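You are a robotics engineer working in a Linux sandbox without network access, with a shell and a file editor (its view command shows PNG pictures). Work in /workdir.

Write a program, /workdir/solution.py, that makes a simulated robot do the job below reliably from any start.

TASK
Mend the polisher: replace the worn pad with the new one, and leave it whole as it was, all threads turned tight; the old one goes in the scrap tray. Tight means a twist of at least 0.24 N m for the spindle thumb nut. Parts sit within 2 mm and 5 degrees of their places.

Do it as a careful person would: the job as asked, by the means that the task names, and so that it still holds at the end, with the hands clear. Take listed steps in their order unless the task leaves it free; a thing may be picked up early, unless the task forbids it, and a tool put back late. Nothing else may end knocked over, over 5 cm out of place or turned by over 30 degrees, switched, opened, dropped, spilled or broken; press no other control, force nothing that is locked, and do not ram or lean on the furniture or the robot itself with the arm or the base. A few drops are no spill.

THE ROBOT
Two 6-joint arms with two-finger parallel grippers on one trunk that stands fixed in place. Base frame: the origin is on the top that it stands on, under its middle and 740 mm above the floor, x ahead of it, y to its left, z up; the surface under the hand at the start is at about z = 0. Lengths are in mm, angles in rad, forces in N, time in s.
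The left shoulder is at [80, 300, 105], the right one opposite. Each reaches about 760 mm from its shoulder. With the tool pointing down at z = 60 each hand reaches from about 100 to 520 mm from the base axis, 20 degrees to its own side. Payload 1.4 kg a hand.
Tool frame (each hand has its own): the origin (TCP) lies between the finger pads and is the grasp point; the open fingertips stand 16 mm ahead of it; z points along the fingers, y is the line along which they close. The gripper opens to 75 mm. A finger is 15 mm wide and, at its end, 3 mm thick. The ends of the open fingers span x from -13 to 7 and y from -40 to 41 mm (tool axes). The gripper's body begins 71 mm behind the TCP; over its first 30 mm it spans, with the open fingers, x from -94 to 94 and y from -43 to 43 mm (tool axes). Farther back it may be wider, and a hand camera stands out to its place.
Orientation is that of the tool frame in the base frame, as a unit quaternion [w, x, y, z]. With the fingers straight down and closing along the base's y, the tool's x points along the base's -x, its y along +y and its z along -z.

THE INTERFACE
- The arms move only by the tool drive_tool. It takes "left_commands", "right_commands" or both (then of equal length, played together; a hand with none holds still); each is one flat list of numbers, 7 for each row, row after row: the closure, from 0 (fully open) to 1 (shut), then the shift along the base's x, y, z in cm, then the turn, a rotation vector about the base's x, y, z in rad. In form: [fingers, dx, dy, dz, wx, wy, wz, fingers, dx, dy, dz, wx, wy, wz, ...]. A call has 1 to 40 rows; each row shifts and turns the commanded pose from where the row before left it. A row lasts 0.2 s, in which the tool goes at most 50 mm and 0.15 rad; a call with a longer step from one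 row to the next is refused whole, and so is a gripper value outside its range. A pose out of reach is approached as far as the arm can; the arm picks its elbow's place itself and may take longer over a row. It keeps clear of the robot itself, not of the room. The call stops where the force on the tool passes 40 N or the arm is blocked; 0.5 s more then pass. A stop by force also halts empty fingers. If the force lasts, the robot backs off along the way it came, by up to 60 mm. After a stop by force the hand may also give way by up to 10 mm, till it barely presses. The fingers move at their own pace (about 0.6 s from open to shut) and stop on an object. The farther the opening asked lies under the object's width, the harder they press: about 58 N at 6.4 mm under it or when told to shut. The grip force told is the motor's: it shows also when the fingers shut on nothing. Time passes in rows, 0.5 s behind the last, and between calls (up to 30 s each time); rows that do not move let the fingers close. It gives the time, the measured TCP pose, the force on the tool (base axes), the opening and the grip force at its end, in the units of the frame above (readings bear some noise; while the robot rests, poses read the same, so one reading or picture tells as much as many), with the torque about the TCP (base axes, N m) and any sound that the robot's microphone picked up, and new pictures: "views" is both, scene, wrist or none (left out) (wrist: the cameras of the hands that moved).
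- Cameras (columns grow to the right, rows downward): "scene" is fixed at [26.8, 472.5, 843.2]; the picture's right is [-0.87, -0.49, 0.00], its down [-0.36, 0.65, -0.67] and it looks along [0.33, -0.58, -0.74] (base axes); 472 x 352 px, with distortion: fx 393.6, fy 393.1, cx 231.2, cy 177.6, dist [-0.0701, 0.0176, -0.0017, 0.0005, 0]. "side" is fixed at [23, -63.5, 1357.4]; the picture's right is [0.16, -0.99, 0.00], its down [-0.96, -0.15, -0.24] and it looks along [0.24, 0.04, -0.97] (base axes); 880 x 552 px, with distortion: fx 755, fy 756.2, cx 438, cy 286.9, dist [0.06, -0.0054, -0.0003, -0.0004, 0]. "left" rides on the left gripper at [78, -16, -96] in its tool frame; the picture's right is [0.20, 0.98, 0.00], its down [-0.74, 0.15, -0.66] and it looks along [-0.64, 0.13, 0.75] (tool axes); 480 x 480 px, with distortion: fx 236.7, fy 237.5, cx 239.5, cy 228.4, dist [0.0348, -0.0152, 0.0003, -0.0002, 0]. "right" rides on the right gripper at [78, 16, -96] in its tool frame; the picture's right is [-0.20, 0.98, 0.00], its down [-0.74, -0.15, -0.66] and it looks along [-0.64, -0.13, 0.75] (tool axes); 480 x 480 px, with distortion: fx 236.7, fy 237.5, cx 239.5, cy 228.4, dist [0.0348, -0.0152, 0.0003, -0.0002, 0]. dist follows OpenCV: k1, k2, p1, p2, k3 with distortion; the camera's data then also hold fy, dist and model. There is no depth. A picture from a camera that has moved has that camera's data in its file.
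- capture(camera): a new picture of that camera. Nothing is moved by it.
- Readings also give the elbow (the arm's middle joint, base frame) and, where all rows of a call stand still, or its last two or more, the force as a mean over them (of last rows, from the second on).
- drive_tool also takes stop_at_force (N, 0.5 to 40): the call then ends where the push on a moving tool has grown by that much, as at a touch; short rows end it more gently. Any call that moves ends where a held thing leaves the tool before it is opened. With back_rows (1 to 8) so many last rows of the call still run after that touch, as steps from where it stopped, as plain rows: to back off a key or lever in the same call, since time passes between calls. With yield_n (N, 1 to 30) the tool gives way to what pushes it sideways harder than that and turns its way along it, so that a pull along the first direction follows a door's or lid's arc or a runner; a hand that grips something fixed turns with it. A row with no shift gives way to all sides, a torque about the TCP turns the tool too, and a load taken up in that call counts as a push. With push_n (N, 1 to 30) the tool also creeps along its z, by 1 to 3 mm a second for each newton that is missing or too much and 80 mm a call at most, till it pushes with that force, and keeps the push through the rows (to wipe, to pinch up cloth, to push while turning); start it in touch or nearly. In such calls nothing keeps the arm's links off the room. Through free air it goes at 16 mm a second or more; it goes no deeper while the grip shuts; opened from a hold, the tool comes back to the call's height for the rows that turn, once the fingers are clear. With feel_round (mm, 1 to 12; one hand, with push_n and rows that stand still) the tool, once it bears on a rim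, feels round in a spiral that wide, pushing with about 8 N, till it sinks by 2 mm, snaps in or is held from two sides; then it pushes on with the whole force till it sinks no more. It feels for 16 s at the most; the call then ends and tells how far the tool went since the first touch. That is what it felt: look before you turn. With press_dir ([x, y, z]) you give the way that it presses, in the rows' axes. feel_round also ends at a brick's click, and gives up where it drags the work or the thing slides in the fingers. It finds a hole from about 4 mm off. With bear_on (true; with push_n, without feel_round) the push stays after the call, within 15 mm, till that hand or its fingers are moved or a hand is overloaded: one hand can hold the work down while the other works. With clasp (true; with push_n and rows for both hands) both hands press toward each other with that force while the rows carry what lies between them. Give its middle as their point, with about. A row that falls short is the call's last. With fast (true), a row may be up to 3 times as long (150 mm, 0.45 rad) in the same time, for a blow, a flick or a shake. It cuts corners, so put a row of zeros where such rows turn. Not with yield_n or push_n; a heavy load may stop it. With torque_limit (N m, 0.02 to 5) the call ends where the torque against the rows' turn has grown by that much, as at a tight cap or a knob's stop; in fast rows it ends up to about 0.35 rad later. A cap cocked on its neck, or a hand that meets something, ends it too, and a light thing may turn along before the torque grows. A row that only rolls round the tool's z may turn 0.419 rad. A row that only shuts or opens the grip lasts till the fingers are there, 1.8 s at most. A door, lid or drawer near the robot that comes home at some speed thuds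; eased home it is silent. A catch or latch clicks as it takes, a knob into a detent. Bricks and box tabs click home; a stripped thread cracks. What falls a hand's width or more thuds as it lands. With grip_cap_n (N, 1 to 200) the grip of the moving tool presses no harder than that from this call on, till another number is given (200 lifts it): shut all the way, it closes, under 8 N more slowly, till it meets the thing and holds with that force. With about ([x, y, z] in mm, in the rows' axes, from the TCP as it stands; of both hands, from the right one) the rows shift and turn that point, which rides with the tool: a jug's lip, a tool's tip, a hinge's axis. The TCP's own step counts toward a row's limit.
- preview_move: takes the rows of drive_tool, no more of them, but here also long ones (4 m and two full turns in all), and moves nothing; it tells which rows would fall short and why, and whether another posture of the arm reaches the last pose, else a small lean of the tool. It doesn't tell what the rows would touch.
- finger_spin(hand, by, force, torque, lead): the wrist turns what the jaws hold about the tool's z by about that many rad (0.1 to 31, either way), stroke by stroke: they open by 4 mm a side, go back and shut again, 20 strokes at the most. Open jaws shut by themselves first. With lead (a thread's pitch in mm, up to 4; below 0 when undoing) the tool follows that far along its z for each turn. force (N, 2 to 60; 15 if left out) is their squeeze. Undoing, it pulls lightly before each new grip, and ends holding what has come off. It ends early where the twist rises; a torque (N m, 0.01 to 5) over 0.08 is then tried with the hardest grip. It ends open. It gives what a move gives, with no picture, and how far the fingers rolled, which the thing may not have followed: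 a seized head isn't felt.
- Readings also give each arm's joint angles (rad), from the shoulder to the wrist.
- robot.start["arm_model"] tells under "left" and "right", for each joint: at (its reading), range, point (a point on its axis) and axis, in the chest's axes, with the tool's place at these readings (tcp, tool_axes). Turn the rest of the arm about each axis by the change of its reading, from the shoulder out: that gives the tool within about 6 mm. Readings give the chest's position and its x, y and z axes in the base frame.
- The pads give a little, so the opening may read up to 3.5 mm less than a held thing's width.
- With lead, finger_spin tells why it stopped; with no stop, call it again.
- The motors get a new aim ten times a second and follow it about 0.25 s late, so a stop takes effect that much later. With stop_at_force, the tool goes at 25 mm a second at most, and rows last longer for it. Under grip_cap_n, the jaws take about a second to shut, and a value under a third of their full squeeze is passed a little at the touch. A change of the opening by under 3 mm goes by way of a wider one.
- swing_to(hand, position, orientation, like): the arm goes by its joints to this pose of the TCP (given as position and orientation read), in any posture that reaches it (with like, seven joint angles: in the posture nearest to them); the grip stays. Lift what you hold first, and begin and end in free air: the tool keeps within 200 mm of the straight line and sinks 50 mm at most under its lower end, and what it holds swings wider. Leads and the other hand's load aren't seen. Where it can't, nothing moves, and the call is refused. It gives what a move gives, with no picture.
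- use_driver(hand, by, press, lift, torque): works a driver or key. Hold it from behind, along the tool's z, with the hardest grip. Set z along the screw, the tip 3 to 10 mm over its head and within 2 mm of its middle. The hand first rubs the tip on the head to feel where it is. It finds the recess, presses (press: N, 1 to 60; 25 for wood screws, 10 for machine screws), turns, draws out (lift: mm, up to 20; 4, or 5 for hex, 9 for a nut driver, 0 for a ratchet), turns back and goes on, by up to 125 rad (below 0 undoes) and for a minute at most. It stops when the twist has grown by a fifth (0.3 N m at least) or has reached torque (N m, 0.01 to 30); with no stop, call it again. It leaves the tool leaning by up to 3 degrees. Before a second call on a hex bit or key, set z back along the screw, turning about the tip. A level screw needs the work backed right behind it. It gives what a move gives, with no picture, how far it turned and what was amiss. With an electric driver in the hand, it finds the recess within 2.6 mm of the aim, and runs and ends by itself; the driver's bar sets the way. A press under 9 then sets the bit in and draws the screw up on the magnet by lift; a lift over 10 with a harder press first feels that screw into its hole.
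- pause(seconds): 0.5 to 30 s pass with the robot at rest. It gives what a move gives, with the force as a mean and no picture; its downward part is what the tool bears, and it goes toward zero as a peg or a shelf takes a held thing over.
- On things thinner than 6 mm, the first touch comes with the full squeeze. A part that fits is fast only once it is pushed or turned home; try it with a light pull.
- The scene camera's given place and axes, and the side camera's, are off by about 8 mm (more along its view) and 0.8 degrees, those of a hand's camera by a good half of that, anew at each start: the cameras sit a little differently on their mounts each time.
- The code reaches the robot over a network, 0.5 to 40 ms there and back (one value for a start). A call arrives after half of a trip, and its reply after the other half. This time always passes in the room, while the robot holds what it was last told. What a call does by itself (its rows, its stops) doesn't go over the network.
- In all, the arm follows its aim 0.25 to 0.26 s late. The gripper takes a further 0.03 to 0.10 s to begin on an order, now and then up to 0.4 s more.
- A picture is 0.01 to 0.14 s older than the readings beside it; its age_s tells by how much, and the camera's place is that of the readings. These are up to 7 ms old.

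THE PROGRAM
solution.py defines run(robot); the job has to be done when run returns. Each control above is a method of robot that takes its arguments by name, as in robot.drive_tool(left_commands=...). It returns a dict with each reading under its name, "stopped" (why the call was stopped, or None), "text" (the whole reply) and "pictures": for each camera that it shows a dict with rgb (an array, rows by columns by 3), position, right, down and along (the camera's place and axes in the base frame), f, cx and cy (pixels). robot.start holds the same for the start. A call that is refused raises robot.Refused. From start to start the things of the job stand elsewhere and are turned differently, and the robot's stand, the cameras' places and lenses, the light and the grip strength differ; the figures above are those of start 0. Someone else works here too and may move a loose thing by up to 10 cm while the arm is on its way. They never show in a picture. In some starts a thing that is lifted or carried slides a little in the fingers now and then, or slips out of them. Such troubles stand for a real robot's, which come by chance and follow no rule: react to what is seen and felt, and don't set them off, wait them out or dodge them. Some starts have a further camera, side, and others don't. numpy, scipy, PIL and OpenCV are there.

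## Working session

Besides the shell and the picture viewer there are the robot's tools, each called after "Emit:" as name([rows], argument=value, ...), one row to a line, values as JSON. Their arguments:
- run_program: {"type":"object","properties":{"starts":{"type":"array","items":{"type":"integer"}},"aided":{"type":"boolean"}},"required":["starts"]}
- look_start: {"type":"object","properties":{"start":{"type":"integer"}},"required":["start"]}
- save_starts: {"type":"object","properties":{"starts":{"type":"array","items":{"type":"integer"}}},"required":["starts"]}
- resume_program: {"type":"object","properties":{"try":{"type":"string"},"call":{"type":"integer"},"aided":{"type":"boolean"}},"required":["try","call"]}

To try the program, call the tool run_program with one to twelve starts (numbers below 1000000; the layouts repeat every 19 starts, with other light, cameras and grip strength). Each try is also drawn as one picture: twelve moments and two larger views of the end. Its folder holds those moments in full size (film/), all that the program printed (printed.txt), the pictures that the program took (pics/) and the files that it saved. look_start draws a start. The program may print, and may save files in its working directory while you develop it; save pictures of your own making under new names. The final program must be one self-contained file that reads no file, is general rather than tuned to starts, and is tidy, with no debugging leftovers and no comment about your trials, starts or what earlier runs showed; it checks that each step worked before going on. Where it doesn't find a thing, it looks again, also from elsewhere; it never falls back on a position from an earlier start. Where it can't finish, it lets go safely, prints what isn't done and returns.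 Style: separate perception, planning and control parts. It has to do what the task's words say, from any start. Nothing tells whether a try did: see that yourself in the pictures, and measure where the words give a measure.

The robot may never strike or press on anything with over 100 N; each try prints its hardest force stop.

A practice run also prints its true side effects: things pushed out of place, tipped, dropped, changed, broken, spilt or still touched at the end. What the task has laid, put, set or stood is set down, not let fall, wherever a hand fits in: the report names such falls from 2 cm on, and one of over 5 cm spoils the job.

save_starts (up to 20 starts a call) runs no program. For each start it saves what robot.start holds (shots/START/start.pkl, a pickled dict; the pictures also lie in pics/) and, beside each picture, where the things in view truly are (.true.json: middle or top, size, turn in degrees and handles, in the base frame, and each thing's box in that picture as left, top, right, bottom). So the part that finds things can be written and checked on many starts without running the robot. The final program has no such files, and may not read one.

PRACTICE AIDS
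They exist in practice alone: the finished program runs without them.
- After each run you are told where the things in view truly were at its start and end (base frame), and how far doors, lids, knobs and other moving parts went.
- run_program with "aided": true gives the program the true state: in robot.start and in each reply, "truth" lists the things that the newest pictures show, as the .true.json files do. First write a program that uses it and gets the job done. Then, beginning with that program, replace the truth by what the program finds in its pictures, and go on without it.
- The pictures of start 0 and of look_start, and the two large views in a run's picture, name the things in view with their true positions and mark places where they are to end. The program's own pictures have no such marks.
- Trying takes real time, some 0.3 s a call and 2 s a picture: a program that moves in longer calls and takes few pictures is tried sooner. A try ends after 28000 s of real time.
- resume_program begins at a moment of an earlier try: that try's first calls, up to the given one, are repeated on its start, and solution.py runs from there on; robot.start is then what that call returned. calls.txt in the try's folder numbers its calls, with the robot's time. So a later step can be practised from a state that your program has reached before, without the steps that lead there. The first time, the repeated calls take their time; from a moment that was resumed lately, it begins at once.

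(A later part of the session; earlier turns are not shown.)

Emit:
run_program(starts=[301,302,303,304,305,306,307,308,309,310,311,312], aided=false)

```text
start 301: the program ran to its end; ended at 644 s after 398 calls; force stops 0; side effects: none; picture: runs/022_start301/film.png
truly, at the start (base frame, mm): spindle polisher middle [399.0, -16.0, 58.0], turned -115.0 degrees; new pad middle [314.0, -140.0, 21.0], turned -115.0 degrees; clamp flange middle [399.0, -16.0, 97.0], turned -115.0 degrees; spindle thumb nut middle [399.0, -16.0, 109.0], turned -115.0 degrees; worn pad middle [399.0, -16.0, 81.0], turned -115.0 degrees; scrap top [415.0, 160.0, 4.0], turned -90.0 degrees; red plug middle [330.0, -290.0, 7.0], turned 90.0 degrees; yellow plug middle [330.0, -355.0, 7.0], turned 90.0 degrees; scrap tray middle [415.0, 160.0, 15.0], turned -90.0 degrees; blue plug middle [330.0, -420.0, 7.0], turned 90.0 degrees; pad board middle [314.0, -140.0, 4.0], turned -115.0 degrees; wiring chart middle [594.0, -522.0, 303.0], turned -91.0 degrees; polisher leaflet middle [598.0, -63.0, 303.0], turned -90.0 degrees
truly, at the end (base frame, mm): spindle polisher middle [399.0, -16.0, 58.0], turned -115.0 degrees; new pad middle [399.0, -16.0, 80.0], turned -140.0 degrees; clamp flange middle [399.0, -16.0, 97.0], turned -129.0 degrees; spindle thumb nut middle [399.0, -16.0, 109.0], turned 139.0 degrees; worn pad middle [402.0, 163.0, 17.0], turned -98.0 degrees; scrap top [415.0, 160.0, 4.0], turned -90.0 degrees; red plug middle [330.0, -290.0, 7.0], turned 90.0 degrees; yellow plug middle [330.0, -355.0, 7.0], turned 90.0 degrees; blue plug middle [330.0, -420.0, 7.0], turned 90.0 degrees; pad board middle [314.0, -140.0, 4.0], turned -115.0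 degrees; scrap tray middle [415.0, 160.0, 15.0], turned -90.0 degrees; wiring chart middle [594.0, -522.0, 303.0], turned -91.0 degrees; polisher leaflet middle [598.0, -63.0, 303.0], turned -90.0 degrees
The polisher is mended.

start 302: the simulator could not run this start; take another

start 303: the program ran to its end; ended at 534 s after 313 calls; force stops 0; side effects: none; picture: runs/022_start303/film.png
truly, at the start (base frame, mm): spindle polisher middle [150.0, 2.0, 58.0], turned -92.0 degrees; new pad middle [236.0, -170.0, 21.0], turned -81.0 degrees; clamp flange middle [150.0, 2.0, 97.0], turned -92.0 degrees; spindle thumb nut middle [150.0, 2.0, 109.0], turned -92.0 degrees; worn pad middle [150.0, 2.0, 81.0], turned -92.0 degrees; scrap top [328.0, 14.0, 4.0], turned -165.0 degrees; red plug middle [230.0, -290.0, 7.0], turned 90.0 degrees; pad board middle [236.0, -170.0, 4.0], turned -81.0 degrees; yellow plug middle [230.0, -355.0, 7.0], turned 90.0 degrees; blue plug middle [230.0, -420.0, 7.0], turned 90.0 degrees; polisher leaflet middle [492.0, -72.0, 303.0], turned -91.0 degrees; scrap tray middle [328.0, 14.0, 15.0], turned -165.0 degrees; wiring chart middle [491.0, -520.0, 303.0], turned -90.0 degrees
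truly, at the end (base frame, mm): spindle polisher middle [150.0, 2.0, 58.0], turned -92.0 degrees; new pad middle [150.0, 2.0, 80.0], turned -136.0 degrees; clamp flange middle [150.0, 2.0, 97.0], turned -178.0 degrees; spindle thumb nut middle [150.0, 2.0, 109.0], turned -142.0 degrees; worn pad middle [319.0, 17.0, 17.0], turned -112.0 degrees; scrap top [328.0, 14.0, 4.0], turned -165.0 degrees; yellow plug middle [230.0, -355.0, 7.0], turned 90.0 degrees; red plug middle [230.0, -290.0, 7.0], turned 90.0 degrees; blue plug middle [230.0, -420.0, 7.0], turned 90.0 degrees; pad board middle [236.0, -170.0, 4.0], turned -81.0 degrees; wiring chart middle [491.0, -520.0, 303.0], turned -90.0 degrees; scrap tray middle [328.0, 14.0, 15.0], turned -165.0 degrees; polisher leaflet middle [492.0, -72.0, 303.0], turned -91.0 degrees
Trying again: the clamp flange slipped out of the fingers.
Trying again: the clamp flange slipped out of the fingers.
The polisher is mended.

start 304: the program ran to its end; ended at 469 s after 273 calls; force stops 0; side effects: none; picture: runs/022_start304/film.png
truly, at the start (base frame, mm): spindle polisher middle [217.0, 41.0, 58.0], turned -70.0 degrees; new pad middle [335.0, -90.0, 21.0], turned -70.0 degrees; clamp flange middle [217.0, 41.0, 97.0], turned -70.0 degrees; spindle thumb nut middle [217.0, 41.0, 109.0], turned -70.0 degrees; worn pad middle [217.0, 41.0, 81.0], turned -70.0 degrees; scrap top [475.0, 79.0, 4.0], turned 65.0 degrees; yellow plug middle [380.0, -305.0, 7.0], turned 90.0 degrees; red plug middle [380.0, -240.0, 7.0], turned 90.0 degrees; blue plug middle [380.0, -370.0, 7.0], turned 90.0 degrees; pad board middle [335.0, -90.0, 4.0], turned -70.0 degrees; scrap tray middle [475.0,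 79.0, 15.0], turned 65.0 degrees; wiring chart middle [641.0, -470.0, 303.0], turned -90.0 degrees; polisher leaflet middle [641.0, 33.0, 303.0], turned -90.0 degrees
truly, at the end (base frame, mm): spindle polisher middle [217.0, 41.0, 58.0], turned -70.0 degrees; new pad middle [217.0, 41.0, 80.0], turned -42.0 degrees; clamp flange middle [217.0, 41.0, 97.0], turned -71.0 degrees; spindle thumb nut middle [217.0, 41.0, 109.0], turned -114.0 degrees; worn pad middle [461.0, 79.0, 17.0], turned -17.0 degrees; scrap top [475.0, 79.0, 4.0], turned 65.0 degrees; yellow plug middle [380.0, -305.0, 7.0], turned 90.0 degrees; blue plug middle [380.0, -370.0, 7.0], turned 90.0 degrees; red plug middle [380.0, -240.0, 7.0], turned 90.0 degrees; pad board middle [335.0, -90.0, 4.0], turned -70.0 degrees; scrap tray middle [475.0, 79.0, 15.0], turned 65.0 degrees; wiring chart middle [641.0, -470.0, 303.0], turned -90.0 degrees
The polisher is mended.

start 305: the program ran to its end; ended at 495 s after 287 calls; force stops 0; side effects: none; picture: runs/022_start305/film.png
truly, at the start (base frame, mm): spindle polisher middle [171.0, 17.0, 58.0], turned -91.0 degrees; new pad middle [143.0, -131.0, 21.0], turned -91.0 degrees; clamp flange middle [171.0, 17.0, 97.0], turned -91.0 degrees; spindle thumb nut middle [171.0, 17.0, 109.0], turned -91.0 degrees; worn pad middle [171.0, 17.0, 81.0], turned -91.0 degrees; scrap top [315.0, 160.0, 4.0], turned -90.0 degrees; red plug middle [230.0, -290.0, 7.0], turned 90.0 degrees; yellow plug middle [230.0, -355.0, 7.0], turned 90.0 degrees; scrap tray middle [315.0, 160.0, 15.0], turned -90.0 degrees; blue plug middle [230.0, -420.0, 7.0], turned 90.0 degrees; pad board middle [143.0, -131.0, 4.0], turned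 -91.0 degrees; polisher leaflet middle [497.0, -72.0, 303.0], turned -90.0 degrees; wiring chart middle [491.0, -520.0, 303.0], turned -90.0 degrees
truly, at the end (base frame, mm): spindle polisher middle [171.0, 17.0, 58.0], turned -91.0 degrees; new pad middle [171.0, 17.0, 80.0], turned -34.0 degrees; clamp flange middle [171.0, 17.0, 97.0], turned -84.0 degrees; spindle thumb nut middle [171.0, 17.0, 109.0], turned -104.0 degrees; worn pad middle [305.0, 161.0, 17.0], turned -27.0 degrees; scrap top [315.0, 160.0, 4.0], turned -90.0 degrees; yellow plug middle [230.0, -355.0, 7.0], turned 90.0 degrees; red plug middle [230.0, -290.0, 7.0], turned 90.0 degrees; blue plug middle [230.0, -420.0, 7.0], turned 90.0 degrees; scrap tray middle [315.0, 160.0, 15.0], turned -90.0 degrees; pad board middle [143.0, -131.0, 4.0], turned -91.0 degrees; wiring chart middle [491.0, -520.0, 303.0], turned -90.0 degrees; polisher leaflet middle [497.0, -72.0, 303.0], turned -90.0 degrees
Trying again: the clamp flange slipped out of the fingers.
The polisher is mended.

start 306: the program ran to its end; ended at 641 s after 391 calls; force stops 0; side effects: none; picture: runs/022_start306/film.png
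truly, at the start (base frame, mm): spindle polisher middle [310.0, -19.0, 58.0], turned -114.0 degrees; new pad middle [227.0, -144.0, 21.0], turned -114.0 degrees; clamp flange middle [310.0, -19.0, 97.0], turned -114.0 degrees; spindle thumb nut middle [310.0, -19.0, 109.0], turned -114.0 degrees; worn pad middle [310.0, -19.0, 81.0], turned -114.0 degrees; scrap top [315.0, 160.0, 4.0], turned -90.0 degrees; red plug middle [230.0, -290.0, 7.0], turned 90.0 degrees; scrap tray middle [315.0, 160.0, 15.0], turned -90.0 degrees; pad board middle [227.0, -144.0, 4.0], turned -114.0 degrees; yellow plug middle [230.0, -355.0, 7.0], turned 90.0 degrees; blue plug middle [230.0, -420.0, 7.0], turned 90.0 degrees; polisher leaflet middle [491.0, 31.0, 303.0], turned -90.0 degrees; wiring chart middle [491.0, -520.0, 303.0], turned -90.0 degrees
truly, at the end (base frame, mm): spindle polisher middle [310.0, -19.0, 58.0], turned -114.0 degrees; new pad middle [310.0, -19.0, 80.0], turned -40.0 degrees; clamp flange middle [310.0, -20.0, 97.0], turned -43.0 degrees; spindle thumb nut middle [310.0, -19.0, 109.0], turned -126.0 degrees; worn pad middle [295.0, 160.0, 17.0], turned -115.0 degrees; scrap top [316.0, 160.0, 4.0], turned -90.0 degrees; red plug middle [230.0, -290.0, 7.0], turned 90.0 degrees; yellow plug middle [230.0, -355.0, 7.0], turned 90.0 degrees; blue plug middle [230.0, -420.0, 7.0], turned 90.0 degrees; pad board middle [227.0, -144.0, 4.0], turned -114.0 degrees; scrap tray middle [316.0, 160.0, 15.0], turned -90.0 degrees; wiring chart middle [491.0, -520.0, 303.0], turned -90.0 degrees; polisher leaflet middle [491.0, 31.0, 303.0], turned -90.0 degrees
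The polisher is mended.

start 307: the program ran to its end; ended at 479 s after 271 calls; force stops 0; side effects: none; picture: runs/022_start307/film.png
truly, at the start (base frame, mm): spindle polisher middle [168.0, 0.0, 58.0], turned -98.0 degrees; new pad middle [238.0, -146.0, 21.0], turned -87.0 degrees; clamp flange middle [168.0, 0.0, 97.0], turned -98.0 degrees; spindle thumb nut middle [168.0, 0.0, 109.0], turned -98.0 degrees; worn pad middle [168.0, 0.0, 81.0], turned -98.0 degrees; scrap top [315.0, 160.0, 4.0], turned -90.0 degrees; red plug middle [230.0, -290.0, 7.0], turned 90.0 degrees; pad board middle [238.0, -146.0, 4.0], turned -87.0 degrees; yellow plug middle [230.0, -355.0, 7.0], turned 90.0 degrees; scrap tray middle [315.0, 160.0, 15.0], turned -90.0 degrees; blue plug middle [230.0, -420.0, 7.0], turned 90.0 degrees; polisher leaflet middle [493.0, -40.0, 303.0], turned -89.0 degrees; wiring chart middle [491.0, -520.0, 303.0], turned -90.0 degrees
truly, at the end (base frame, mm): spindle polisher middle [168.0, 0.0, 58.0], turned -98.0 degrees; new pad middle [168.0, 0.0, 80.0], turned -90.0 degrees; clamp flange middle [168.0, 0.0, 97.0], turned -97.0 degrees; spindle thumb nut middle [168.0, 0.0, 109.0], turned -110.0 degrees; worn pad middle [314.0, 163.0, 17.0], turned -32.0 degrees; scrap top [316.0, 160.0, 4.0], turned -90.0 degrees; yellow plug middle [230.0, -355.0, 7.0], turned 90.0 degrees; red plug middle [230.0, -290.0, 7.0], turned 90.0 degrees; blue plug middle [230.0, -420.0, 7.0], turned 90.0 degrees; scrap tray middle [316.0, 160.0, 15.0], turned -90.0 degrees; pad board middle [238.0, -146.0, 4.0], turned -87.0 degrees; wiring chart middle [491.0, -520.0, 303.0], turned -90.0 degrees; polisher leaflet middle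 [493.0, -40.0, 303.0], turned -89.0 degrees
The polisher is mended.

start 308: the program ran to its end; ended at 611 s after 376 calls; force stops 0; side effects: none; picture: runs/022_start308/film.png
truly, at the start (base frame, mm): spindle polisher middle [323.0, -98.0, 58.0], turned -84.0 degrees; new pad middle [216.0, -240.0, 21.0], turned -94.0 degrees; clamp flange middle [323.0, -98.0, 97.0], turned -84.0 degrees; spindle thumb nut middle [323.0, -98.0, 109.0], turned -84.0 degrees; worn pad middle [323.0, -98.0, 81.0], turned -84.0 degrees; scrap top [315.0, 110.0, 4.0], turned -90.0 degrees; yellow plug middle [230.0, -405.0, 7.0], turned 90.0 degrees; red plug middle [230.0, -340.0, 7.0], turned 90.0 degrees; blue plug middle [230.0, -470.0, 7.0], turned 90.0 degrees; pad board middle [216.0, -240.0, 4.0], turned -94.0 degrees; scrap tray middle [315.0, 110.0, 15.0], turned -90.0 degrees; wiring chart middle [491.0, -570.0, 303.0], turned -90.0 degrees; polisher leaflet middle [491.0, -78.0, 303.0], turned -91.0 degrees
truly, at the end (base frame, mm): spindle polisher middle [323.0, -98.0, 58.0], turned -84.0 degrees; new pad middle [324.0, -98.0, 80.0], turned -65.0 degrees; clamp flange middle [323.0, -98.0, 97.0], turned -75.0 degrees; spindle thumb nut middle [323.0, -98.0, 109.0], turned -71.0 degrees; worn pad middle [301.0, 112.0, 17.0], turned -73.0 degrees; scrap top [316.0, 111.0, 4.0], turned -90.0 degrees; red plug middle [230.0, -340.0, 7.0], turned 90.0 degrees; pad board middle [216.0, -240.0, 4.0], turned -94.0 degrees; yellow plug middle [230.0, -405.0, 7.0], turned 90.0 degrees; blue plug middle [230.0, -470.0, 7.0], turned 90.0 degrees; scrap tray middle [316.0, 111.0, 15.0], turned -90.0 degrees; polisher leaflet middle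 [491.0, -78.0, 303.0], turned -91.0 degrees; wiring chart middle [491.0, -570.0, 303.0], turned -90.0 degrees
The polisher is mended.

start 309: the program ran to its end; ended at 492 s after 291 calls; force stops 0; side effects: none; picture: runs/022_start309/film.png
truly, at the start (base frame, mm): spindle polisher middle [284.0, -20.0, 58.0], turned -105.0 degrees; new pad middle [320.0, -208.0, 21.0], turned -93.0 degrees; clamp flange middle [284.0, -20.0, 97.0], turned -105.0 degrees; spindle thumb nut middle [284.0, -20.0, 109.0], turned -105.0 degrees; worn pad middle [284.0, -20.0, 81.0], turned -105.0 degrees; scrap top [415.0, 160.0, 4.0], turned -90.0 degrees; red plug middle [330.0, -290.0, 7.0], turned 90.0 degrees; yellow plug middle [330.0, -355.0, 7.0], turned 90.0 degrees; pad board middle [320.0, -208.0, 4.0], turned -93.0 degrees; scrap tray middle [415.0, 160.0, 15.0], turned -90.0 degrees; blue plug middle [330.0, -420.0, 7.0], turned 90.0 degrees; wiring chart middle [591.0, -520.0, 303.0], turned -90.0 degrees; polisher leaflet middle [596.0, -71.0, 303.0], turned -88.0 degrees
truly, at the end (base frame, mm): spindle polisher middle [284.0, -20.0, 58.0], turned -105.0 degrees; new pad middle [284.0, -20.0, 80.0], turned 92.0 degrees; clamp flange middle [284.0, -20.0, 97.0], turned -102.0 degrees; spindle thumb nut middle [284.0, -20.0, 109.0], turned 169.0 degrees; worn pad middle [405.0, 159.0, 17.0], turned -49.0 degrees; scrap top [415.0, 160.0, 4.0], turned -90.0 degrees; red plug middle [330.0, -290.0, 7.0], turned 90.0 degrees; yellow plug middle [330.0, -355.0, 7.0], turned 90.0 degrees; blue plug middle [330.0, -420.0, 7.0], turned 90.0 degrees; pad board middle [320.0, -208.0, 4.0], turned -93.0 degrees; scrap tray middle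 [415.0, 160.0, 15.0], turned -90.0 degrees; wiring chart middle [591.0, -520.0, 303.0], turned -90.0 degrees; polisher leaflet middle [596.0, -71.0, 303.0], turned -88.0 degrees
The polisher is mended.

start 310: the program ran to its end; ended at 469 s after 272 calls; force stops 0; side effects: none; picture: runs/022_start310/film.png
truly, at the start (base frame, mm): spindle polisher middle [255.0, -23.0, 58.0], turned -94.0 degrees; new pad middle [219.0, -169.0, 21.0], turned -94.0 degrees; clamp flange middle [255.0, -23.0, 97.0], turned -94.0 degrees; spindle thumb nut middle [255.0, -23.0, 109.0], turned -94.0 degrees; worn pad middle [255.0, -23.0, 81.0], turned -94.0 degrees; scrap top [365.0, 160.0, 4.0], turned -90.0 degrees; red plug middle [280.0, -290.0, 7.0], turned 90.0 degrees; yellow plug middle [280.0, -355.0, 7.0], turned 90.0 degrees; blue plug middle [280.0, -420.0, 7.0], turned 90.0 degrees; scrap tray middle [365.0, 160.0, 15.0], turned -90.0 degrees; pad board middle [219.0, -169.0, 4.0], turned -94.0 degrees; wiring chart middle [541.0, -520.0, 303.0], turned -90.0 degrees; polisher leaflet middle [545.0, -71.0, 303.0], turned -92.0 degrees
truly, at the end (base frame, mm): spindle polisher middle [255.0, -23.0, 58.0], turned -94.0 degrees; new pad middle [255.0, -24.0, 80.0], turned -113.0 degrees; clamp flange middle [255.0, -24.0, 97.0], turned -55.0 degrees; spindle thumb nut middle [255.0, -23.0, 109.0], turned 164.0 degrees; worn pad middle [348.0, 165.0, 17.0], turned -37.0 degrees; scrap top [366.0, 160.0, 4.0], turned -90.0 degrees; red plug middle [280.0, -290.0, 7.0], turned 90.0 degrees; yellow plug middle [280.0, -355.0, 7.0], turned 90.0 degrees; blue plug middle [280.0, -420.0, 7.0], turned 90.0 degrees; pad board middle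 [219.0, -169.0, 4.0], turned -94.0 degrees; scrap tray middle [366.0, 160.0, 15.0], turned -90.0 degrees; wiring chart middle [541.0, -520.0, 303.0], turned -90.0 degrees; polisher leaflet middle [545.0, -71.0, 303.0], turned -92.0 degrees
The polisher is mended.

start 311: the program ran to its end; ended at 480 s after 280 calls; force stops 0; side effects: none; picture: runs/022_start311/film.png
truly, at the start (base frame, mm): spindle polisher middle [284.0, -147.0, 58.0], turned -95.0 degrees; new pad middle [247.0, -292.0, 21.0], turned -95.0 degrees; clamp flange middle [284.0, -147.0, 97.0], turned -95.0 degrees; spindle thumb nut middle [284.0, -147.0, 109.0], turned -95.0 degrees; worn pad middle [284.0, -147.0, 81.0], turned -95.0 degrees; scrap top [365.0, 60.0, 4.0], turned -90.0 degrees; pad board middle [247.0, -292.0, 4.0], turned -95.0 degrees; red plug middle [280.0, -390.0, 7.0], turned 90.0 degrees; yellow plug middle [280.0, -455.0, 7.0], turned 90.0 degrees; blue plug middle [280.0, -520.0, 7.0], turned 90.0 degrees; scrap tray middle [365.0, 60.0, 15.0], turned -90.0 degrees; polisher leaflet middle [540.0, -138.0, 303.0], turned -91.0 degrees; wiring chart middle [541.0, -620.0, 303.0], turned -90.0 degrees
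truly, at the end (base frame, mm): spindle polisher middle [284.0, -147.0, 58.0], turned -95.0 degrees; new pad middle [284.0, -147.0, 80.0], turned -132.0 degrees; clamp flange middle [285.0, -147.0, 97.0], turned -95.0 degrees; spindle thumb nut middle [284.0, -147.0, 109.0], turned -107.0 degrees; worn pad middle [363.0, 62.0, 17.0], turned -35.0 degrees; scrap top [365.0, 60.0, 4.0], turned -90.0 degrees; pad board middle [247.0, -292.0, 4.0], turned -95.0 degrees; red plug middle [280.0, -390.0, 7.0], turned 90.0 degrees; yellow plug middle [280.0, -455.0, 7.0], turned 90.0 degrees; blue plug middle [280.0, -520.0, 7.0], turned 90.0 degrees; scrap tray middle [365.0, 60.0, 15.0], turned -90.0 degrees; polisher leaflet middle [540.0, -138.0, 303.0], turned -91.0 degrees; wiring chart middle [541.0, -620.0, 303.0], turned -90.0 degrees
The polisher is mended.

start 312: the program ran to its end; ended at 459 s after 268 calls; force stops 0; side effects: none; picture: runs/022_start312/film.png
truly, at the start (base frame, mm): spindle polisher middle [175.0, -99.0, 58.0], turned -84.0 degrees; new pad middle [255.0, -223.0, 21.0], turned -73.0 degrees; clamp flange middle [175.0, -99.0, 97.0], turned -84.0 degrees; spindle thumb nut middle [175.0, -99.0, 109.0], turned -84.0 degrees; worn pad middle [175.0, -99.0, 81.0], turned -84.0 degrees; scrap top [315.0, 60.0, 4.0], turned -90.0 degrees; pad board middle [255.0, -223.0, 4.0], turned -73.0 degrees; red plug middle [230.0, -390.0, 7.0], turned 90.0 degrees; yellow plug middle [230.0, -455.0, 7.0], turned 90.0 degrees; polisher leaflet middle [501.0, -159.0, 303.0], turned -89.0 degrees; blue plug middle [230.0, -520.0, 7.0], turned 90.0 degrees; scrap tray middle [315.0, 60.0, 15.0], turned -90.0 degrees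; wiring chart middle [491.0, -620.0, 303.0], turned -90.0 degrees
truly, at the end (base frame, mm): spindle polisher middle [175.0, -99.0, 58.0], turned -84.0 degrees; new pad middle [175.0, -99.0, 80.0], turned -124.0 degrees; clamp flange middle [175.0, -99.0, 97.0], turned -76.0 degrees; spindle thumb nut middle [175.0, -99.0, 109.0], turned 51.0 degrees; worn pad middle [309.0, 64.0, 17.0], turned -7.0 degrees; scrap top [315.0, 60.0, 4.0], turned -90.0 degrees; red plug middle [230.0, -390.0, 7.0], turned 90.0 degrees; pad board middle [255.0, -223.0, 4.0], turned -73.0 degrees; yellow plug middle [230.0, -455.0, 7.0], turned 90.0 degrees; blue plug middle [230.0, -520.0, 7.0], turned 90.0 degrees; polisher leaflet middle [501.0, -159.0, 303.0], turned -89.0 degrees; scrap tray middle [315.0, 60.0, 15.0], turned -90.0 degrees; wiring chart middle [491.0, -620.0, 303.0], turned -90.0 degrees
The polisher is mended.
```

```bash
cd /workdir && cmp solution.py dev/solution_022.py && echo "solution.py = tested build" && ls runs/022_start303 runs/022_start303/film && for d in runs/022_start3*; do echo "== $d"; cat $d/printed.txt 2>/dev/null; done; cat dev/sm.sh; head -20 runs/022_start303/calls.txt
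```

```text
solution.py = tested build
runs/022_start303:
calls.txt
film
film.png
pics
printed.txt
solution.py

runs/022_start303/film:
00_0s.png
01_19s.png
02_45s.png
03_80s.png
04_102s.png
05_131s.png
06_165s.png
07_207s.png
08_257s.png
09_357s.png
10_442s.png
11_534s.png
== runs/022_start301
The polisher is mended.
== runs/022_start303
Trying again: the clamp flange slipped out of the fingers.
Trying again: the clamp flange slipped out of the fingers.
The polisher is mended.
== runs/022_start304
The polisher is mended.
== runs/022_start305
Trying again: the clamp flange slipped out of the fingers.
The polisher is mended.
== runs/022_start306
The polisher is mended.
== runs/022_start307
The polisher is mended.
== runs/022_start308
The polisher is mended.
== runs/022_start309
The polisher is mended.
== runs/022_start310
The polisher is mended.
== runs/022_start311
The polisher is mended.
== runs/022_start312
The polisher is mended.
#!/bin/bash
# sm.sh NNN : short summary of a batch
for d in /workdir/runs/$1_start*; do t=$d/trace.txt
echo "${d##*start}: picks $(grep -c '^== pick' $t) finds $(grep -c '^== find' $t) tight $(grep '^   tighten' $t | sed 's/.*-> //' | tr -d '\n') z$(grep 'on_spindle thumb' $t | tail -1 | sed 's/.*-> //; s/share.*z//') ins$(awk '/^== /{f=0} /^== put_on/{f=1; printf " |"} f&&/press_down/&&$2>9{printf " %.0f",$6}' $t) strokes $(grep -c 'shut_on thumb' $t) $(grep '^   stroke' $t | tail -1 | sed 's/.*-> //')"; done
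1 1.0 s drive_tool
2 2.8 s drive_tool
3 2.8 s capture
4 4.1 s drive_tool
5 5.9 s drive_tool
6 5.9 s capture
7 6.2 s capture
8 6.4 s capture
9 8.1 s drive_tool
10 11.1 s drive_tool
11 11.1 s capture
12 12.9 s drive_tool
13 13.0 s capture
14 15.8 s drive_tool
15 18.8 s drive_tool
16 18.9 s capture
17 20.9 s drive_tool
18 20.9 s capture
19 27.8 s drive_tool
20 28.8 s drive_tool
```

View /workdir/runs/022_start303/film.png

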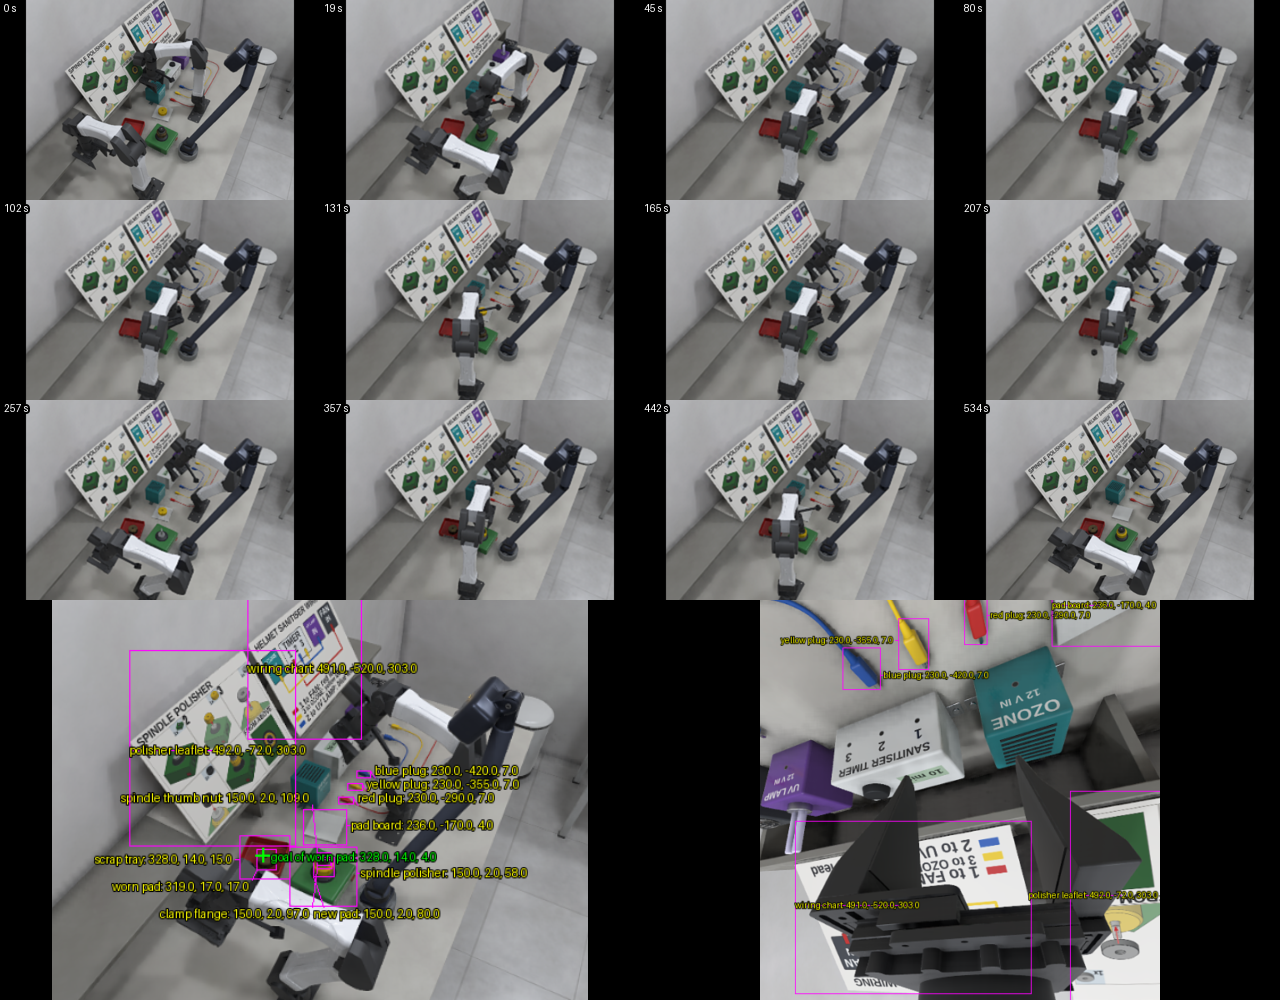

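Emit:
run_program(starts=[313,314,315,316,317,318,319,320,321,322,323,324], aided=false)

```text
start 313: the program ran to its end; ended at 496 s after 288 calls; force stops 0; side effects: none; picture: runs/023_start313/film.png
truly, at the start (base frame, mm): spindle polisher middle [230.0, -5.0, 58.0], turned -88.0 degrees; new pad middle [315.0, -152.0, 21.0], turned -83.0 degrees; clamp flange middle [230.0, -5.0, 97.0], turned -88.0 degrees; spindle thumb nut middle [230.0, -5.0, 109.0], turned -88.0 degrees; worn pad middle [230.0, -5.0, 81.0], turned -88.0 degrees; scrap top [415.0, 160.0, 4.0], turned -90.0 degrees; red plug middle [330.0, -290.0, 7.0], turned 90.0 degrees; yellow plug middle [330.0, -355.0, 7.0], turned 90.0 degrees; scrap tray middle [415.0, 160.0, 15.0], turned -90.0 degrees; blue plug middle [330.0, -420.0, 7.0], turned 90.0 degrees; pad board middle [315.0, -152.0, 4.0], turned -83.0 degrees; wiring chart middle [591.0, -520.0, 303.0], turned -90.0 degrees; polisher leaflet middle [592.0, -44.0, 303.0], turned -91.0 degrees
truly, at the end (base frame, mm): spindle polisher middle [230.0, -5.0, 58.0], turned -88.0 degrees; new pad middle [230.0, -5.0, 80.0], turned -66.0 degrees; clamp flange middle [230.0, -5.0, 97.0], turned -109.0 degrees; spindle thumb nut middle [230.0, -5.0, 109.0], turned -103.0 degrees; worn pad middle [401.0, 164.0, 17.0], turned -26.0 degrees; scrap top [415.0, 160.0, 4.0], turned -90.0 degrees; red plug middle [330.0, -290.0, 7.0], turned 90.0 degrees; yellow plug middle [330.0, -355.0, 7.0], turned 90.0 degrees; blue plug middle [330.0, -420.0, 7.0], turned 90.0 degrees; pad board middle [315.0, -152.0, 4.0], turned -83.0 degrees; scrap tray middle [415.0, 160.0, 15.0], turned -90.0 degrees; wiring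 chart middle [591.0, -520.0, 303.0], turned -90.0 degrees
The polisher is mended.

start 314: the program ran to its end; ended at 471 s after 277 calls; force stops 0; side effects: none; picture: runs/023_start314/film.png
truly, at the start (base frame, mm): spindle polisher middle [287.0, 131.0, 58.0], turned -43.0 degrees; new pad middle [321.0, -121.0, 21.0], turned -94.0 degrees; clamp flange middle [287.0, 131.0, 97.0], turned -43.0 degrees; spindle thumb nut middle [287.0, 131.0, 109.0], turned -43.0 degrees; worn pad middle [287.0, 131.0, 81.0], turned -43.0 degrees; scrap top [465.0, 110.0, 4.0], turned -90.0 degrees; red plug middle [380.0, -340.0, 7.0], turned 90.0 degrees; yellow plug middle [380.0, -405.0, 7.0], turned 90.0 degrees; blue plug middle [380.0, -470.0, 7.0], turned 90.0 degrees; pad board middle [321.0, -121.0, 4.0], turned -94.0 degrees; scrap tray middle [465.0, 110.0, 15.0], turned -90.0 degrees; polisher leaflet middle [642.0, -90.0, 303.0], turned -91.0 degrees; wiring chart middle [641.0, -570.0, 303.0], turned -90.0 degrees
truly, at the end (base frame, mm): spindle polisher middle [287.0, 131.0, 58.0], turned -43.0 degrees; new pad middle [288.0, 131.0, 80.0], turned -72.0 degrees; clamp flange middle [288.0, 131.0, 97.0], turned -44.0 degrees; spindle thumb nut middle [287.0, 131.0, 109.0], turned -110.0 degrees; worn pad middle [449.0, 112.0, 17.0], turned 11.0 degrees; scrap top [465.0, 110.0, 4.0], turned -90.0 degrees; red plug middle [380.0, -340.0, 7.0], turned 90.0 degrees; yellow plug middle [380.0, -405.0, 7.0], turned 90.0 degrees; blue plug middle [380.0, -470.0, 7.0], turned 90.0 degrees; pad board middle [321.0, -121.0, 4.0], turned -94.0 degrees; scrap tray middle [465.0, 110.0, 15.0], turned -90.0 degrees
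The polisher is mended.

start 315: the program ran to its end; ended at 574 s after 349 calls; force stops 0; side effects: none; picture: runs/023_start315/film.png
truly, at the start (base frame, mm): spindle polisher middle [182.0, 105.0, 58.0], turned -79.0 degrees; new pad middle [185.0, -45.0, 21.0], turned -79.0 degrees; clamp flange middle [182.0, 105.0, 97.0], turned -79.0 degrees; spindle thumb nut middle [182.0, 105.0, 109.0], turned -79.0 degrees; worn pad middle [182.0, 105.0, 81.0], turned -79.0 degrees; scrap top [265.0, 260.0, 4.0], turned -90.0 degrees; scrap tray middle [265.0, 260.0, 15.0], turned -90.0 degrees; wiring chart middle [441.0, -420.0, 303.0], turned -90.0 degrees; blue plug middle [180.0, -320.0, 7.0], turned 90.0 degrees; yellow plug middle [180.0, -255.0, 7.0], turned 90.0 degrees; red plug middle [180.0, -190.0, 7.0], turned 90.0 degrees; polisher leaflet middle [447.0, 59.0, 303.0], turned -90.0 degrees
truly, at the end (base frame, mm): spindle polisher middle [182.0, 105.0, 58.0], turned -79.0 degrees; new pad middle [182.0, 105.0, 80.0], turned -79.0 degrees; clamp flange middle [182.0, 105.0, 97.0], turned -80.0 degrees; spindle thumb nut middle [182.0, 105.0, 109.0], turned -107.0 degrees; worn pad middle [244.0, 261.0, 17.0], turned -16.0 degrees; scrap top [265.0, 260.0, 4.0], turned -90.0 degrees; blue plug middle [180.0, -320.0, 7.0], turned 90.0 degrees; yellow plug middle [180.0, -255.0, 7.0], turned 90.0 degrees; scrap tray middle [265.0, 260.0, 15.0], turned -90.0 degrees; red plug middle [180.0, -190.0, 7.0], turned 90.0 degrees; wiring chart middle [441.0, -420.0, 303.0], turned -90.0 degrees; pad board middle [185.0, -45.0, 4.0], turned -79.0 degrees; polisher leaflet middle [447.0, 59.0, 303.0], turned -90.0 degrees
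The polisher is mended.

start 316: the program ran to its end; ended at 508 s after 294 calls; force stops 0; side effects: none; picture: runs/023_start316/film.png
truly, at the start (base frame, mm): spindle polisher middle [195.0, -29.0, 58.0], turned -72.0 degrees; new pad middle [321.0, -137.0, 21.0], turned -72.0 degrees; clamp flange middle [195.0, -29.0, 97.0], turned -72.0 degrees; spindle thumb nut middle [195.0, -29.0, 109.0], turned -72.0 degrees; worn pad middle [195.0, -29.0, 81.0], turned -72.0 degrees; scrap top [471.0, -35.0, 4.0], turned -8.0 degrees; red plug middle [380.0, -340.0, 7.0], turned 90.0 degrees; yellow plug middle [380.0, -405.0, 7.0], turned 90.0 degrees; blue plug middle [380.0, -470.0, 7.0], turned 90.0 degrees; pad board middle [321.0, -137.0, 4.0], turned -72.0 degrees; scrap tray middle [471.0, -35.0, 15.0], turned -8.0 degrees; polisher leaflet middle [644.0, -81.0, 303.0], turned -91.0 degrees; wiring chart middle [641.0, -570.0, 303.0], turned -90.0 degrees
truly, at the end (base frame, mm): spindle polisher middle [195.0, -29.0, 58.0], turned -72.0 degrees; new pad middle [195.0, -29.0, 80.0], turned -65.0 degrees; clamp flange middle [195.0, -29.0, 97.0], turned -102.0 degrees; spindle thumb nut middle [195.0, -29.0, 109.0], turned -96.0 degrees; worn pad middle [459.0, -40.0, 17.0], turned -147.0 degrees; scrap top [471.0, -35.0, 4.0], turned -7.0 degrees; red plug middle [380.0, -340.0, 7.0], turned 90.0 degrees; yellow plug middle [380.0, -405.0, 7.0], turned 90.0 degrees; pad board middle [321.0, -137.0, 4.0], turned -72.0 degrees; blue plug middle [380.0, -470.0, 7.0], turned 90.0 degrees; scrap tray middle [471.0, -35.0, 15.0], turned -7.0 degrees
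The polisher is mended.

start 317: the program ran to its end; ended at 548 s after 333 calls; force stops 0; side effects: none; picture: runs/023_start317/film.png
truly, at the start (base frame, mm): spindle polisher middle [319.0, 43.0, 58.0], turned -118.0 degrees; new pad middle [229.0, -77.0, 21.0], turned -118.0 degrees; clamp flange middle [319.0, 43.0, 97.0], turned -118.0 degrees; spindle thumb nut middle [319.0, 43.0, 109.0], turned -118.0 degrees; worn pad middle [319.0, 43.0, 81.0], turned -118.0 degrees; scrap top [365.0, 210.0, 4.0], turned -90.0 degrees; yellow plug middle [280.0, -305.0, 7.0], turned 90.0 degrees; red plug middle [280.0, -240.0, 7.0], turned 90.0 degrees; blue plug middle [280.0, -370.0, 7.0], turned 90.0 degrees; scrap tray middle [365.0, 210.0, 15.0], turned -90.0 degrees; pad board middle [229.0, -77.0, 4.0], turned -118.0 degrees; wiring chart middle [541.0, -470.0, 303.0], turned -90.0 degrees; polisher leaflet middle [549.0, 3.0, 303.0], turned -91.0 degrees
truly, at the end (base frame, mm): spindle polisher middle [320.0, 43.0, 58.0], turned -118.0 degrees; new pad middle [319.0, 43.0, 80.0], turned -130.0 degrees; clamp flange middle [319.0, 43.0, 97.0], turned -117.0 degrees; spindle thumb nut middle [320.0, 43.0, 109.0], turned 153.0 degrees; worn pad middle [351.0, 217.0, 17.0], turned -77.0 degrees; scrap top [365.0, 210.0, 4.0], turned -90.0 degrees; yellow plug middle [280.0, -305.0, 7.0], turned 90.0 degrees; blue plug middle [280.0, -370.0, 7.0], turned 90.0 degrees; red plug middle [280.0, -240.0, 7.0], turned 90.0 degrees; scrap tray middle [365.0, 210.0, 15.0], turned -90.0 degrees; pad board middle [229.0, -77.0, 4.0], turned -118.0 degrees; wiring chart middle [541.0, -470.0, 303.0], turned -90.0 degrees
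The polisher is mended.

start 318: the program ran to its end; ended at 498 s after 284 calls; force stops 0; side effects: none; picture: runs/023_start318/film.png
truly, at the start (base frame, mm): spindle polisher middle [177.0, -16.0, 58.0], turned -116.0 degrees; new pad middle [216.0, -189.0, 21.0], turned -98.0 degrees; clamp flange middle [177.0, -16.0, 97.0], turned -116.0 degrees; spindle thumb nut middle [177.0, -16.0, 109.0], turned -116.0 degrees; worn pad middle [177.0, -16.0, 81.0], turned -116.0 degrees; scrap top [315.0, 160.0, 4.0], turned -90.0 degrees; red plug middle [230.0, -290.0, 7.0], turned 90.0 degrees; pad board middle [216.0, -189.0, 4.0], turned -98.0 degrees; yellow plug middle [230.0, -355.0, 7.0], turned 90.0 degrees; scrap tray middle [315.0, 160.0, 15.0], turned -90.0 degrees; blue plug middle [230.0, -420.0, 7.0], turned 90.0 degrees; polisher leaflet middle [499.0, -45.0, 303.0], turned -90.0 degrees; wiring chart middle [491.0, -520.0, 303.0], turned -90.0 degrees
truly, at the end (base frame, mm): spindle polisher middle [177.0, -16.0, 58.0], turned -116.0 degrees; new pad middle [178.0, -16.0, 80.0], turned -132.0 degrees; clamp flange middle [178.0, -16.0, 97.0], turned -35.0 degrees; spindle thumb nut middle [177.0, -16.0, 109.0], turned -120.0 degrees; worn pad middle [304.0, 164.0, 17.0], turned -42.0 degrees; scrap top [315.0, 160.0, 4.0], turned -90.0 degrees; red plug middle [230.0, -290.0, 7.0], turned 90.0 degrees; yellow plug middle [230.0, -355.0, 7.0], turned 90.0 degrees; blue plug middle [230.0, -420.0, 7.0], turned 90.0 degrees; pad board middle [216.0, -189.0, 4.0], turned -98.0 degrees; scrap tray middle [315.0, 160.0, 15.0], turned -90.0 degrees; wiring chart middle [491.0, -520.0, 303.0], turned -90.0 degrees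; polisher leaflet middle [499.0, -45.0, 303.0], turned -90.0 degrees
The polisher is mended.

start 319: the program ran to its end; ended at 523 s after 309 calls; force stops 0; side effects: none; picture: runs/023_start319/film.png
truly, at the start (base frame, mm): spindle polisher middle [239.0, -37.0, 58.0], turned -88.0 degrees; new pad middle [219.0, -186.0, 21.0], turned -88.0 degrees; clamp flange middle [239.0, -37.0, 97.0], turned -88.0 degrees; spindle thumb nut middle [239.0, -37.0, 109.0], turned -88.0 degrees; worn pad middle [239.0, -37.0, 81.0], turned -88.0 degrees; scrap top [315.0, 110.0, 4.0], turned -90.0 degrees; pad board middle [219.0, -186.0, 4.0], turned -88.0 degrees; red plug middle [230.0, -340.0, 7.0], turned 90.0 degrees; yellow plug middle [230.0, -405.0, 7.0], turned 90.0 degrees; scrap tray middle [315.0, 110.0, 15.0], turned -90.0 degrees; polisher leaflet middle [495.0, -94.0, 303.0], turned -88.0 degrees; wiring chart middle [491.0, -570.0, 303.0], turned -90.0 degrees
truly, at the end (base frame, mm): spindle polisher middle [239.0, -37.0, 58.0], turned -88.0 degrees; new pad middle [239.0, -37.0, 80.0], turned -56.0 degrees; clamp flange middle [239.0, -37.0, 97.0], turned -87.0 degrees; spindle thumb nut middle [239.0, -37.0, 109.0], turned 179.0 degrees; worn pad middle [308.0, 113.0, 17.0], turned -28.0 degrees; scrap top [316.0, 110.0, 4.0], turned -90.0 degrees; red plug middle [230.0, -340.0, 7.0], turned 90.0 degrees; yellow plug middle [230.0, -405.0, 7.0], turned 90.0 degrees; pad board middle [219.0, -186.0, 4.0], turned -88.0 degrees; blue plug middle [230.0, -470.0, 7.0], turned 90.0 degrees; scrap tray middle [316.0, 110.0, 15.0], turned -90.0 degrees; polisher leaflet middle [495.0, -94.0, 303.0], turned -88.0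 degrees; wiring chart middle [491.0, -570.0, 303.0], turned -90.0 degrees
The polisher is mended.

start 320: the program ran to its end; ended at 617 s after 374 calls; force stops 0; side effects: none; picture: runs/023_start320/film.png
truly, at the start (base frame, mm): spindle polisher middle [399.0, -16.0, 58.0], turned -115.0 degrees; new pad middle [314.0, -140.0, 21.0], turned -115.0 degrees; clamp flange middle [399.0, -16.0, 97.0], turned -115.0 degrees; spindle thumb nut middle [399.0, -16.0, 109.0], turned -115.0 degrees; worn pad middle [399.0, -16.0, 81.0], turned -115.0 degrees; scrap top [415.0, 160.0, 4.0], turned -90.0 degrees; red plug middle [330.0, -290.0, 7.0], turned 90.0 degrees; yellow plug middle [330.0, -355.0, 7.0], turned 90.0 degrees; scrap tray middle [415.0, 160.0, 15.0], turned -90.0 degrees; blue plug middle [330.0, -420.0, 7.0], turned 90.0 degrees; pad board middle [314.0, -140.0, 4.0], turned -115.0 degrees; wiring chart middle [596.0, -522.0, 303.0], turned -91.0 degrees; polisher leaflet middle [598.0, -63.0, 303.0], turned -90.0 degrees
truly, at the end (base frame, mm): spindle polisher middle [399.0, -16.0, 58.0], turned -115.0 degrees; new pad middle [399.0, -16.0, 80.0], turned -113.0 degrees; clamp flange middle [399.0, -16.0, 97.0], turned 134.0 degrees; spindle thumb nut middle [399.0, -16.0, 109.0], turned 165.0 degrees; worn pad middle [402.0, 161.0, 17.0], turned -104.0 degrees; scrap top [415.0, 160.0, 4.0], turned -90.0 degrees; red plug middle [330.0, -290.0, 7.0], turned 90.0 degrees; yellow plug middle [330.0, -355.0, 7.0], turned 90.0 degrees; blue plug middle [330.0, -420.0, 7.0], turned 90.0 degrees; pad board middle [314.0, -140.0, 4.0], turned -115.0 degrees; scrap tray middle [415.0, 160.0, 15.0], turned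 -90.0 degrees; wiring chart middle [596.0, -522.0, 303.0], turned -91.0 degrees; polisher leaflet middle [598.0, -63.0, 303.0], turned -90.0 degrees
The polisher is mended.

start 321: the program ran to its end; ended at 487 s after 270 calls; force stops 0; side effects: none; picture: runs/023_start321/film.png
truly, at the start (base frame, mm): spindle polisher middle [254.0, 3.0, 58.0], turned -113.0 degrees; new pad middle [245.0, -184.0, 21.0], turned -111.0 degrees; clamp flange middle [254.0, 3.0, 97.0], turned -113.0 degrees; spindle thumb nut middle [254.0, 3.0, 109.0], turned -113.0 degrees; worn pad middle [254.0, 3.0, 81.0], turned -113.0 degrees; scrap top [415.0, 160.0, 4.0], turned -90.0 degrees; red plug middle [330.0, -290.0, 7.0], turned 90.0 degrees; yellow plug middle [330.0, -355.0, 7.0], turned 90.0 degrees; scrap tray middle [415.0, 160.0, 15.0], turned -90.0 degrees; blue plug middle [330.0, -420.0, 7.0], turned 90.0 degrees; pad board middle [245.0, -184.0, 4.0], turned -111.0 degrees; wiring chart middle [591.0, -520.0, 303.0], turned -90.0 degrees; polisher leaflet middle [598.0, -59.0, 303.0], turned -91.0 degrees
truly, at the end (base frame, mm): spindle polisher middle [254.0, 3.0, 58.0], turned -113.0 degrees; new pad middle [254.0, 3.0, 80.0], turned -86.0 degrees; clamp flange middle [254.0, 4.0, 97.0], turned -112.0 degrees; spindle thumb nut middle [254.0, 3.0, 109.0], turned -126.0 degrees; worn pad middle [409.0, 158.0, 17.0], turned -55.0 degrees; scrap top [416.0, 160.0, 4.0], turned -90.0 degrees; red plug middle [330.0, -290.0, 7.0], turned 90.0 degrees; yellow plug middle [330.0, -355.0, 7.0], turned 90.0 degrees; pad board middle [245.0, -184.0, 4.0], turned -111.0 degrees; blue plug middle [330.0, -420.0, 7.0], turned 90.0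 degrees; scrap tray middle [416.0, 160.0, 15.0], turned -90.0 degrees; wiring chart middle [591.0, -520.0, 303.0], turned -90.0 degrees; polisher leaflet middle [598.0, -59.0, 303.0], turned -91.0 degrees
The polisher is mended.

start 322: the program ran to its end; ended at 522 s after 310 calls; force stops 0; side effects: none; picture: runs/023_start322/film.png
truly, at the start (base frame, mm): spindle polisher middle [150.0, 2.0, 58.0], turned -92.0 degrees; new pad middle [236.0, -170.0, 21.0], turned -81.0 degrees; clamp flange middle [150.0, 2.0, 97.0], turned -92.0 degrees; spindle thumb nut middle [150.0, 2.0, 109.0], turned -92.0 degrees; worn pad middle [150.0, 2.0, 81.0], turned -92.0 degrees; scrap top [328.0, 14.0, 4.0], turned -165.0 degrees; red plug middle [230.0, -290.0, 7.0], turned 90.0 degrees; pad board middle [236.0, -170.0, 4.0], turned -81.0 degrees; yellow plug middle [230.0, -355.0, 7.0], turned 90.0 degrees; blue plug middle [230.0, -420.0, 7.0], turned 90.0 degrees; polisher leaflet middle [492.0, -72.0, 303.0], turned -91.0 degrees; scrap tray middle [328.0, 14.0, 15.0], turned -165.0 degrees; wiring chart middle [491.0, -520.0, 303.0], turned -90.0 degrees
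truly, at the end (base frame, mm): spindle polisher middle [150.0, 2.0, 58.0], turned -92.0 degrees; new pad middle [151.0, 2.0, 80.0], turned 158.0 degrees; clamp flange middle [151.0, 3.0, 97.0], turned -66.0 degrees; spindle thumb nut middle [150.0, 2.0, 109.0], turned -146.0 degrees; worn pad middle [320.0, 10.0, 17.0], turned -110.0 degrees; scrap top [328.0, 14.0, 4.0], turned -165.0 degrees; yellow plug middle [230.0, -355.0, 7.0], turned 90.0 degrees; red plug middle [230.0, -290.0, 7.0], turned 90.0 degrees; blue plug middle [230.0, -420.0, 7.0], turned 90.0 degrees; pad board middle [236.0, -170.0, 4.0], turned -81.0 degrees; wiring chart middle [491.0, -520.0, 303.0], turned -90.0 degrees; scrap tray middle [328.0, 14.0, 15.0], turned -165.0 degrees; polisher leaflet middle [492.0, -72.0, 303.0], turned -91.0 degrees
The polisher is mended.

start 323: the program ran to its end; ended at 490 s after 284 calls; force stops 0; side effects: none; picture: runs/023_start323/film.png
truly, at the start (base frame, mm): spindle polisher middle [217.0, 41.0, 58.0], turned -70.0 degrees; new pad middle [335.0, -90.0, 21.0], turned -70.0 degrees; clamp flange middle [217.0, 41.0, 97.0], turned -70.0 degrees; spindle thumb nut middle [217.0, 41.0, 109.0], turned -70.0 degrees; worn pad middle [217.0, 41.0, 81.0], turned -70.0 degrees; scrap top [475.0, 79.0, 4.0], turned 65.0 degrees; yellow plug middle [380.0, -305.0, 7.0], turned 90.0 degrees; red plug middle [380.0, -240.0, 7.0], turned 90.0 degrees; blue plug middle [380.0, -370.0, 7.0], turned 90.0 degrees; pad board middle [335.0, -90.0, 4.0], turned -70.0 degrees; scrap tray middle [475.0, 79.0, 15.0], turned 65.0 degrees; wiring chart middle [641.0, -470.0, 303.0], turned -90.0 degrees; polisher leaflet middle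 [641.0, 33.0, 303.0], turned -90.0 degrees
truly, at the end (base frame, mm): spindle polisher middle [216.0, 41.0, 58.0], turned -71.0 degrees; new pad middle [216.0, 41.0, 80.0], turned -42.0 degrees; clamp flange middle [216.0, 41.0, 97.0], turned -72.0 degrees; spindle thumb nut middle [216.0, 41.0, 109.0], turned 32.0 degrees; worn pad middle [461.0, 82.0, 17.0], turned -19.0 degrees; scrap top [475.0, 79.0, 4.0], turned 65.0 degrees; yellow plug middle [380.0, -305.0, 7.0], turned 90.0 degrees; blue plug middle [380.0, -370.0, 7.0], turned 90.0 degrees; red plug middle [380.0, -240.0, 7.0], turned 90.0 degrees; pad board middle [335.0, -90.0, 4.0], turned -70.0 degrees; scrap tray middle [475.0, 79.0, 15.0], turned 65.0 degrees; wiring chart middle [641.0, -470.0, 303.0], turned -90.0 degrees
The polisher is mended.

start 324: the program ran to its end; ended at 504 s after 280 calls; force stops 0; side effects: none; picture: runs/023_start324/film.png
truly, at the start (base frame, mm): spindle polisher middle [171.0, 17.0, 58.0], turned -91.0 degrees; new pad middle [143.0, -131.0, 21.0], turned -91.0 degrees; clamp flange middle [171.0, 17.0, 97.0], turned -91.0 degrees; spindle thumb nut middle [171.0, 17.0, 109.0], turned -91.0 degrees; worn pad middle [171.0, 17.0, 81.0], turned -91.0 degrees; scrap top [315.0, 160.0, 4.0], turned -90.0 degrees; red plug middle [230.0, -290.0, 7.0], turned 90.0 degrees; yellow plug middle [230.0, -355.0, 7.0], turned 90.0 degrees; scrap tray middle [315.0, 160.0, 15.0], turned -90.0 degrees; blue plug middle [230.0, -420.0, 7.0], turned 90.0 degrees; pad board middle [143.0, -131.0, 4.0], turned -91.0 degrees; polisher leaflet middle [497.0, -72.0, 303.0], turned -90.0 degrees; wiring chart middle [491.0, -520.0, 303.0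], turned -90.0 degrees
truly, at the end (base frame, mm): spindle polisher middle [171.0, 17.0, 58.0], turned -91.0 degrees; new pad middle [171.0, 16.0, 80.0], turned -119.0 degrees; clamp flange middle [171.0, 17.0, 97.0], turned 14.0 degrees; spindle thumb nut middle [171.0, 17.0, 109.0], turned -102.0 degrees; worn pad middle [305.0, 157.0, 17.0], turned -18.0 degrees; scrap top [315.0, 160.0, 4.0], turned -90.0 degrees; yellow plug middle [230.0, -355.0, 7.0], turned 90.0 degrees; red plug middle [230.0, -290.0, 7.0], turned 90.0 degrees; blue plug middle [230.0, -420.0, 7.0], turned 90.0 degrees; scrap tray middle [315.0, 160.0, 15.0], turned -90.0 degrees; pad board middle [143.0, -131.0, 4.0], turned -91.0 degrees; wiring chart middle [491.0, -520.0, 303.0], turned -90.0 degrees; polisher leaflet middle [497.0, -72.0, 303.0], turned -90.0 degrees
The polisher is mended.
```

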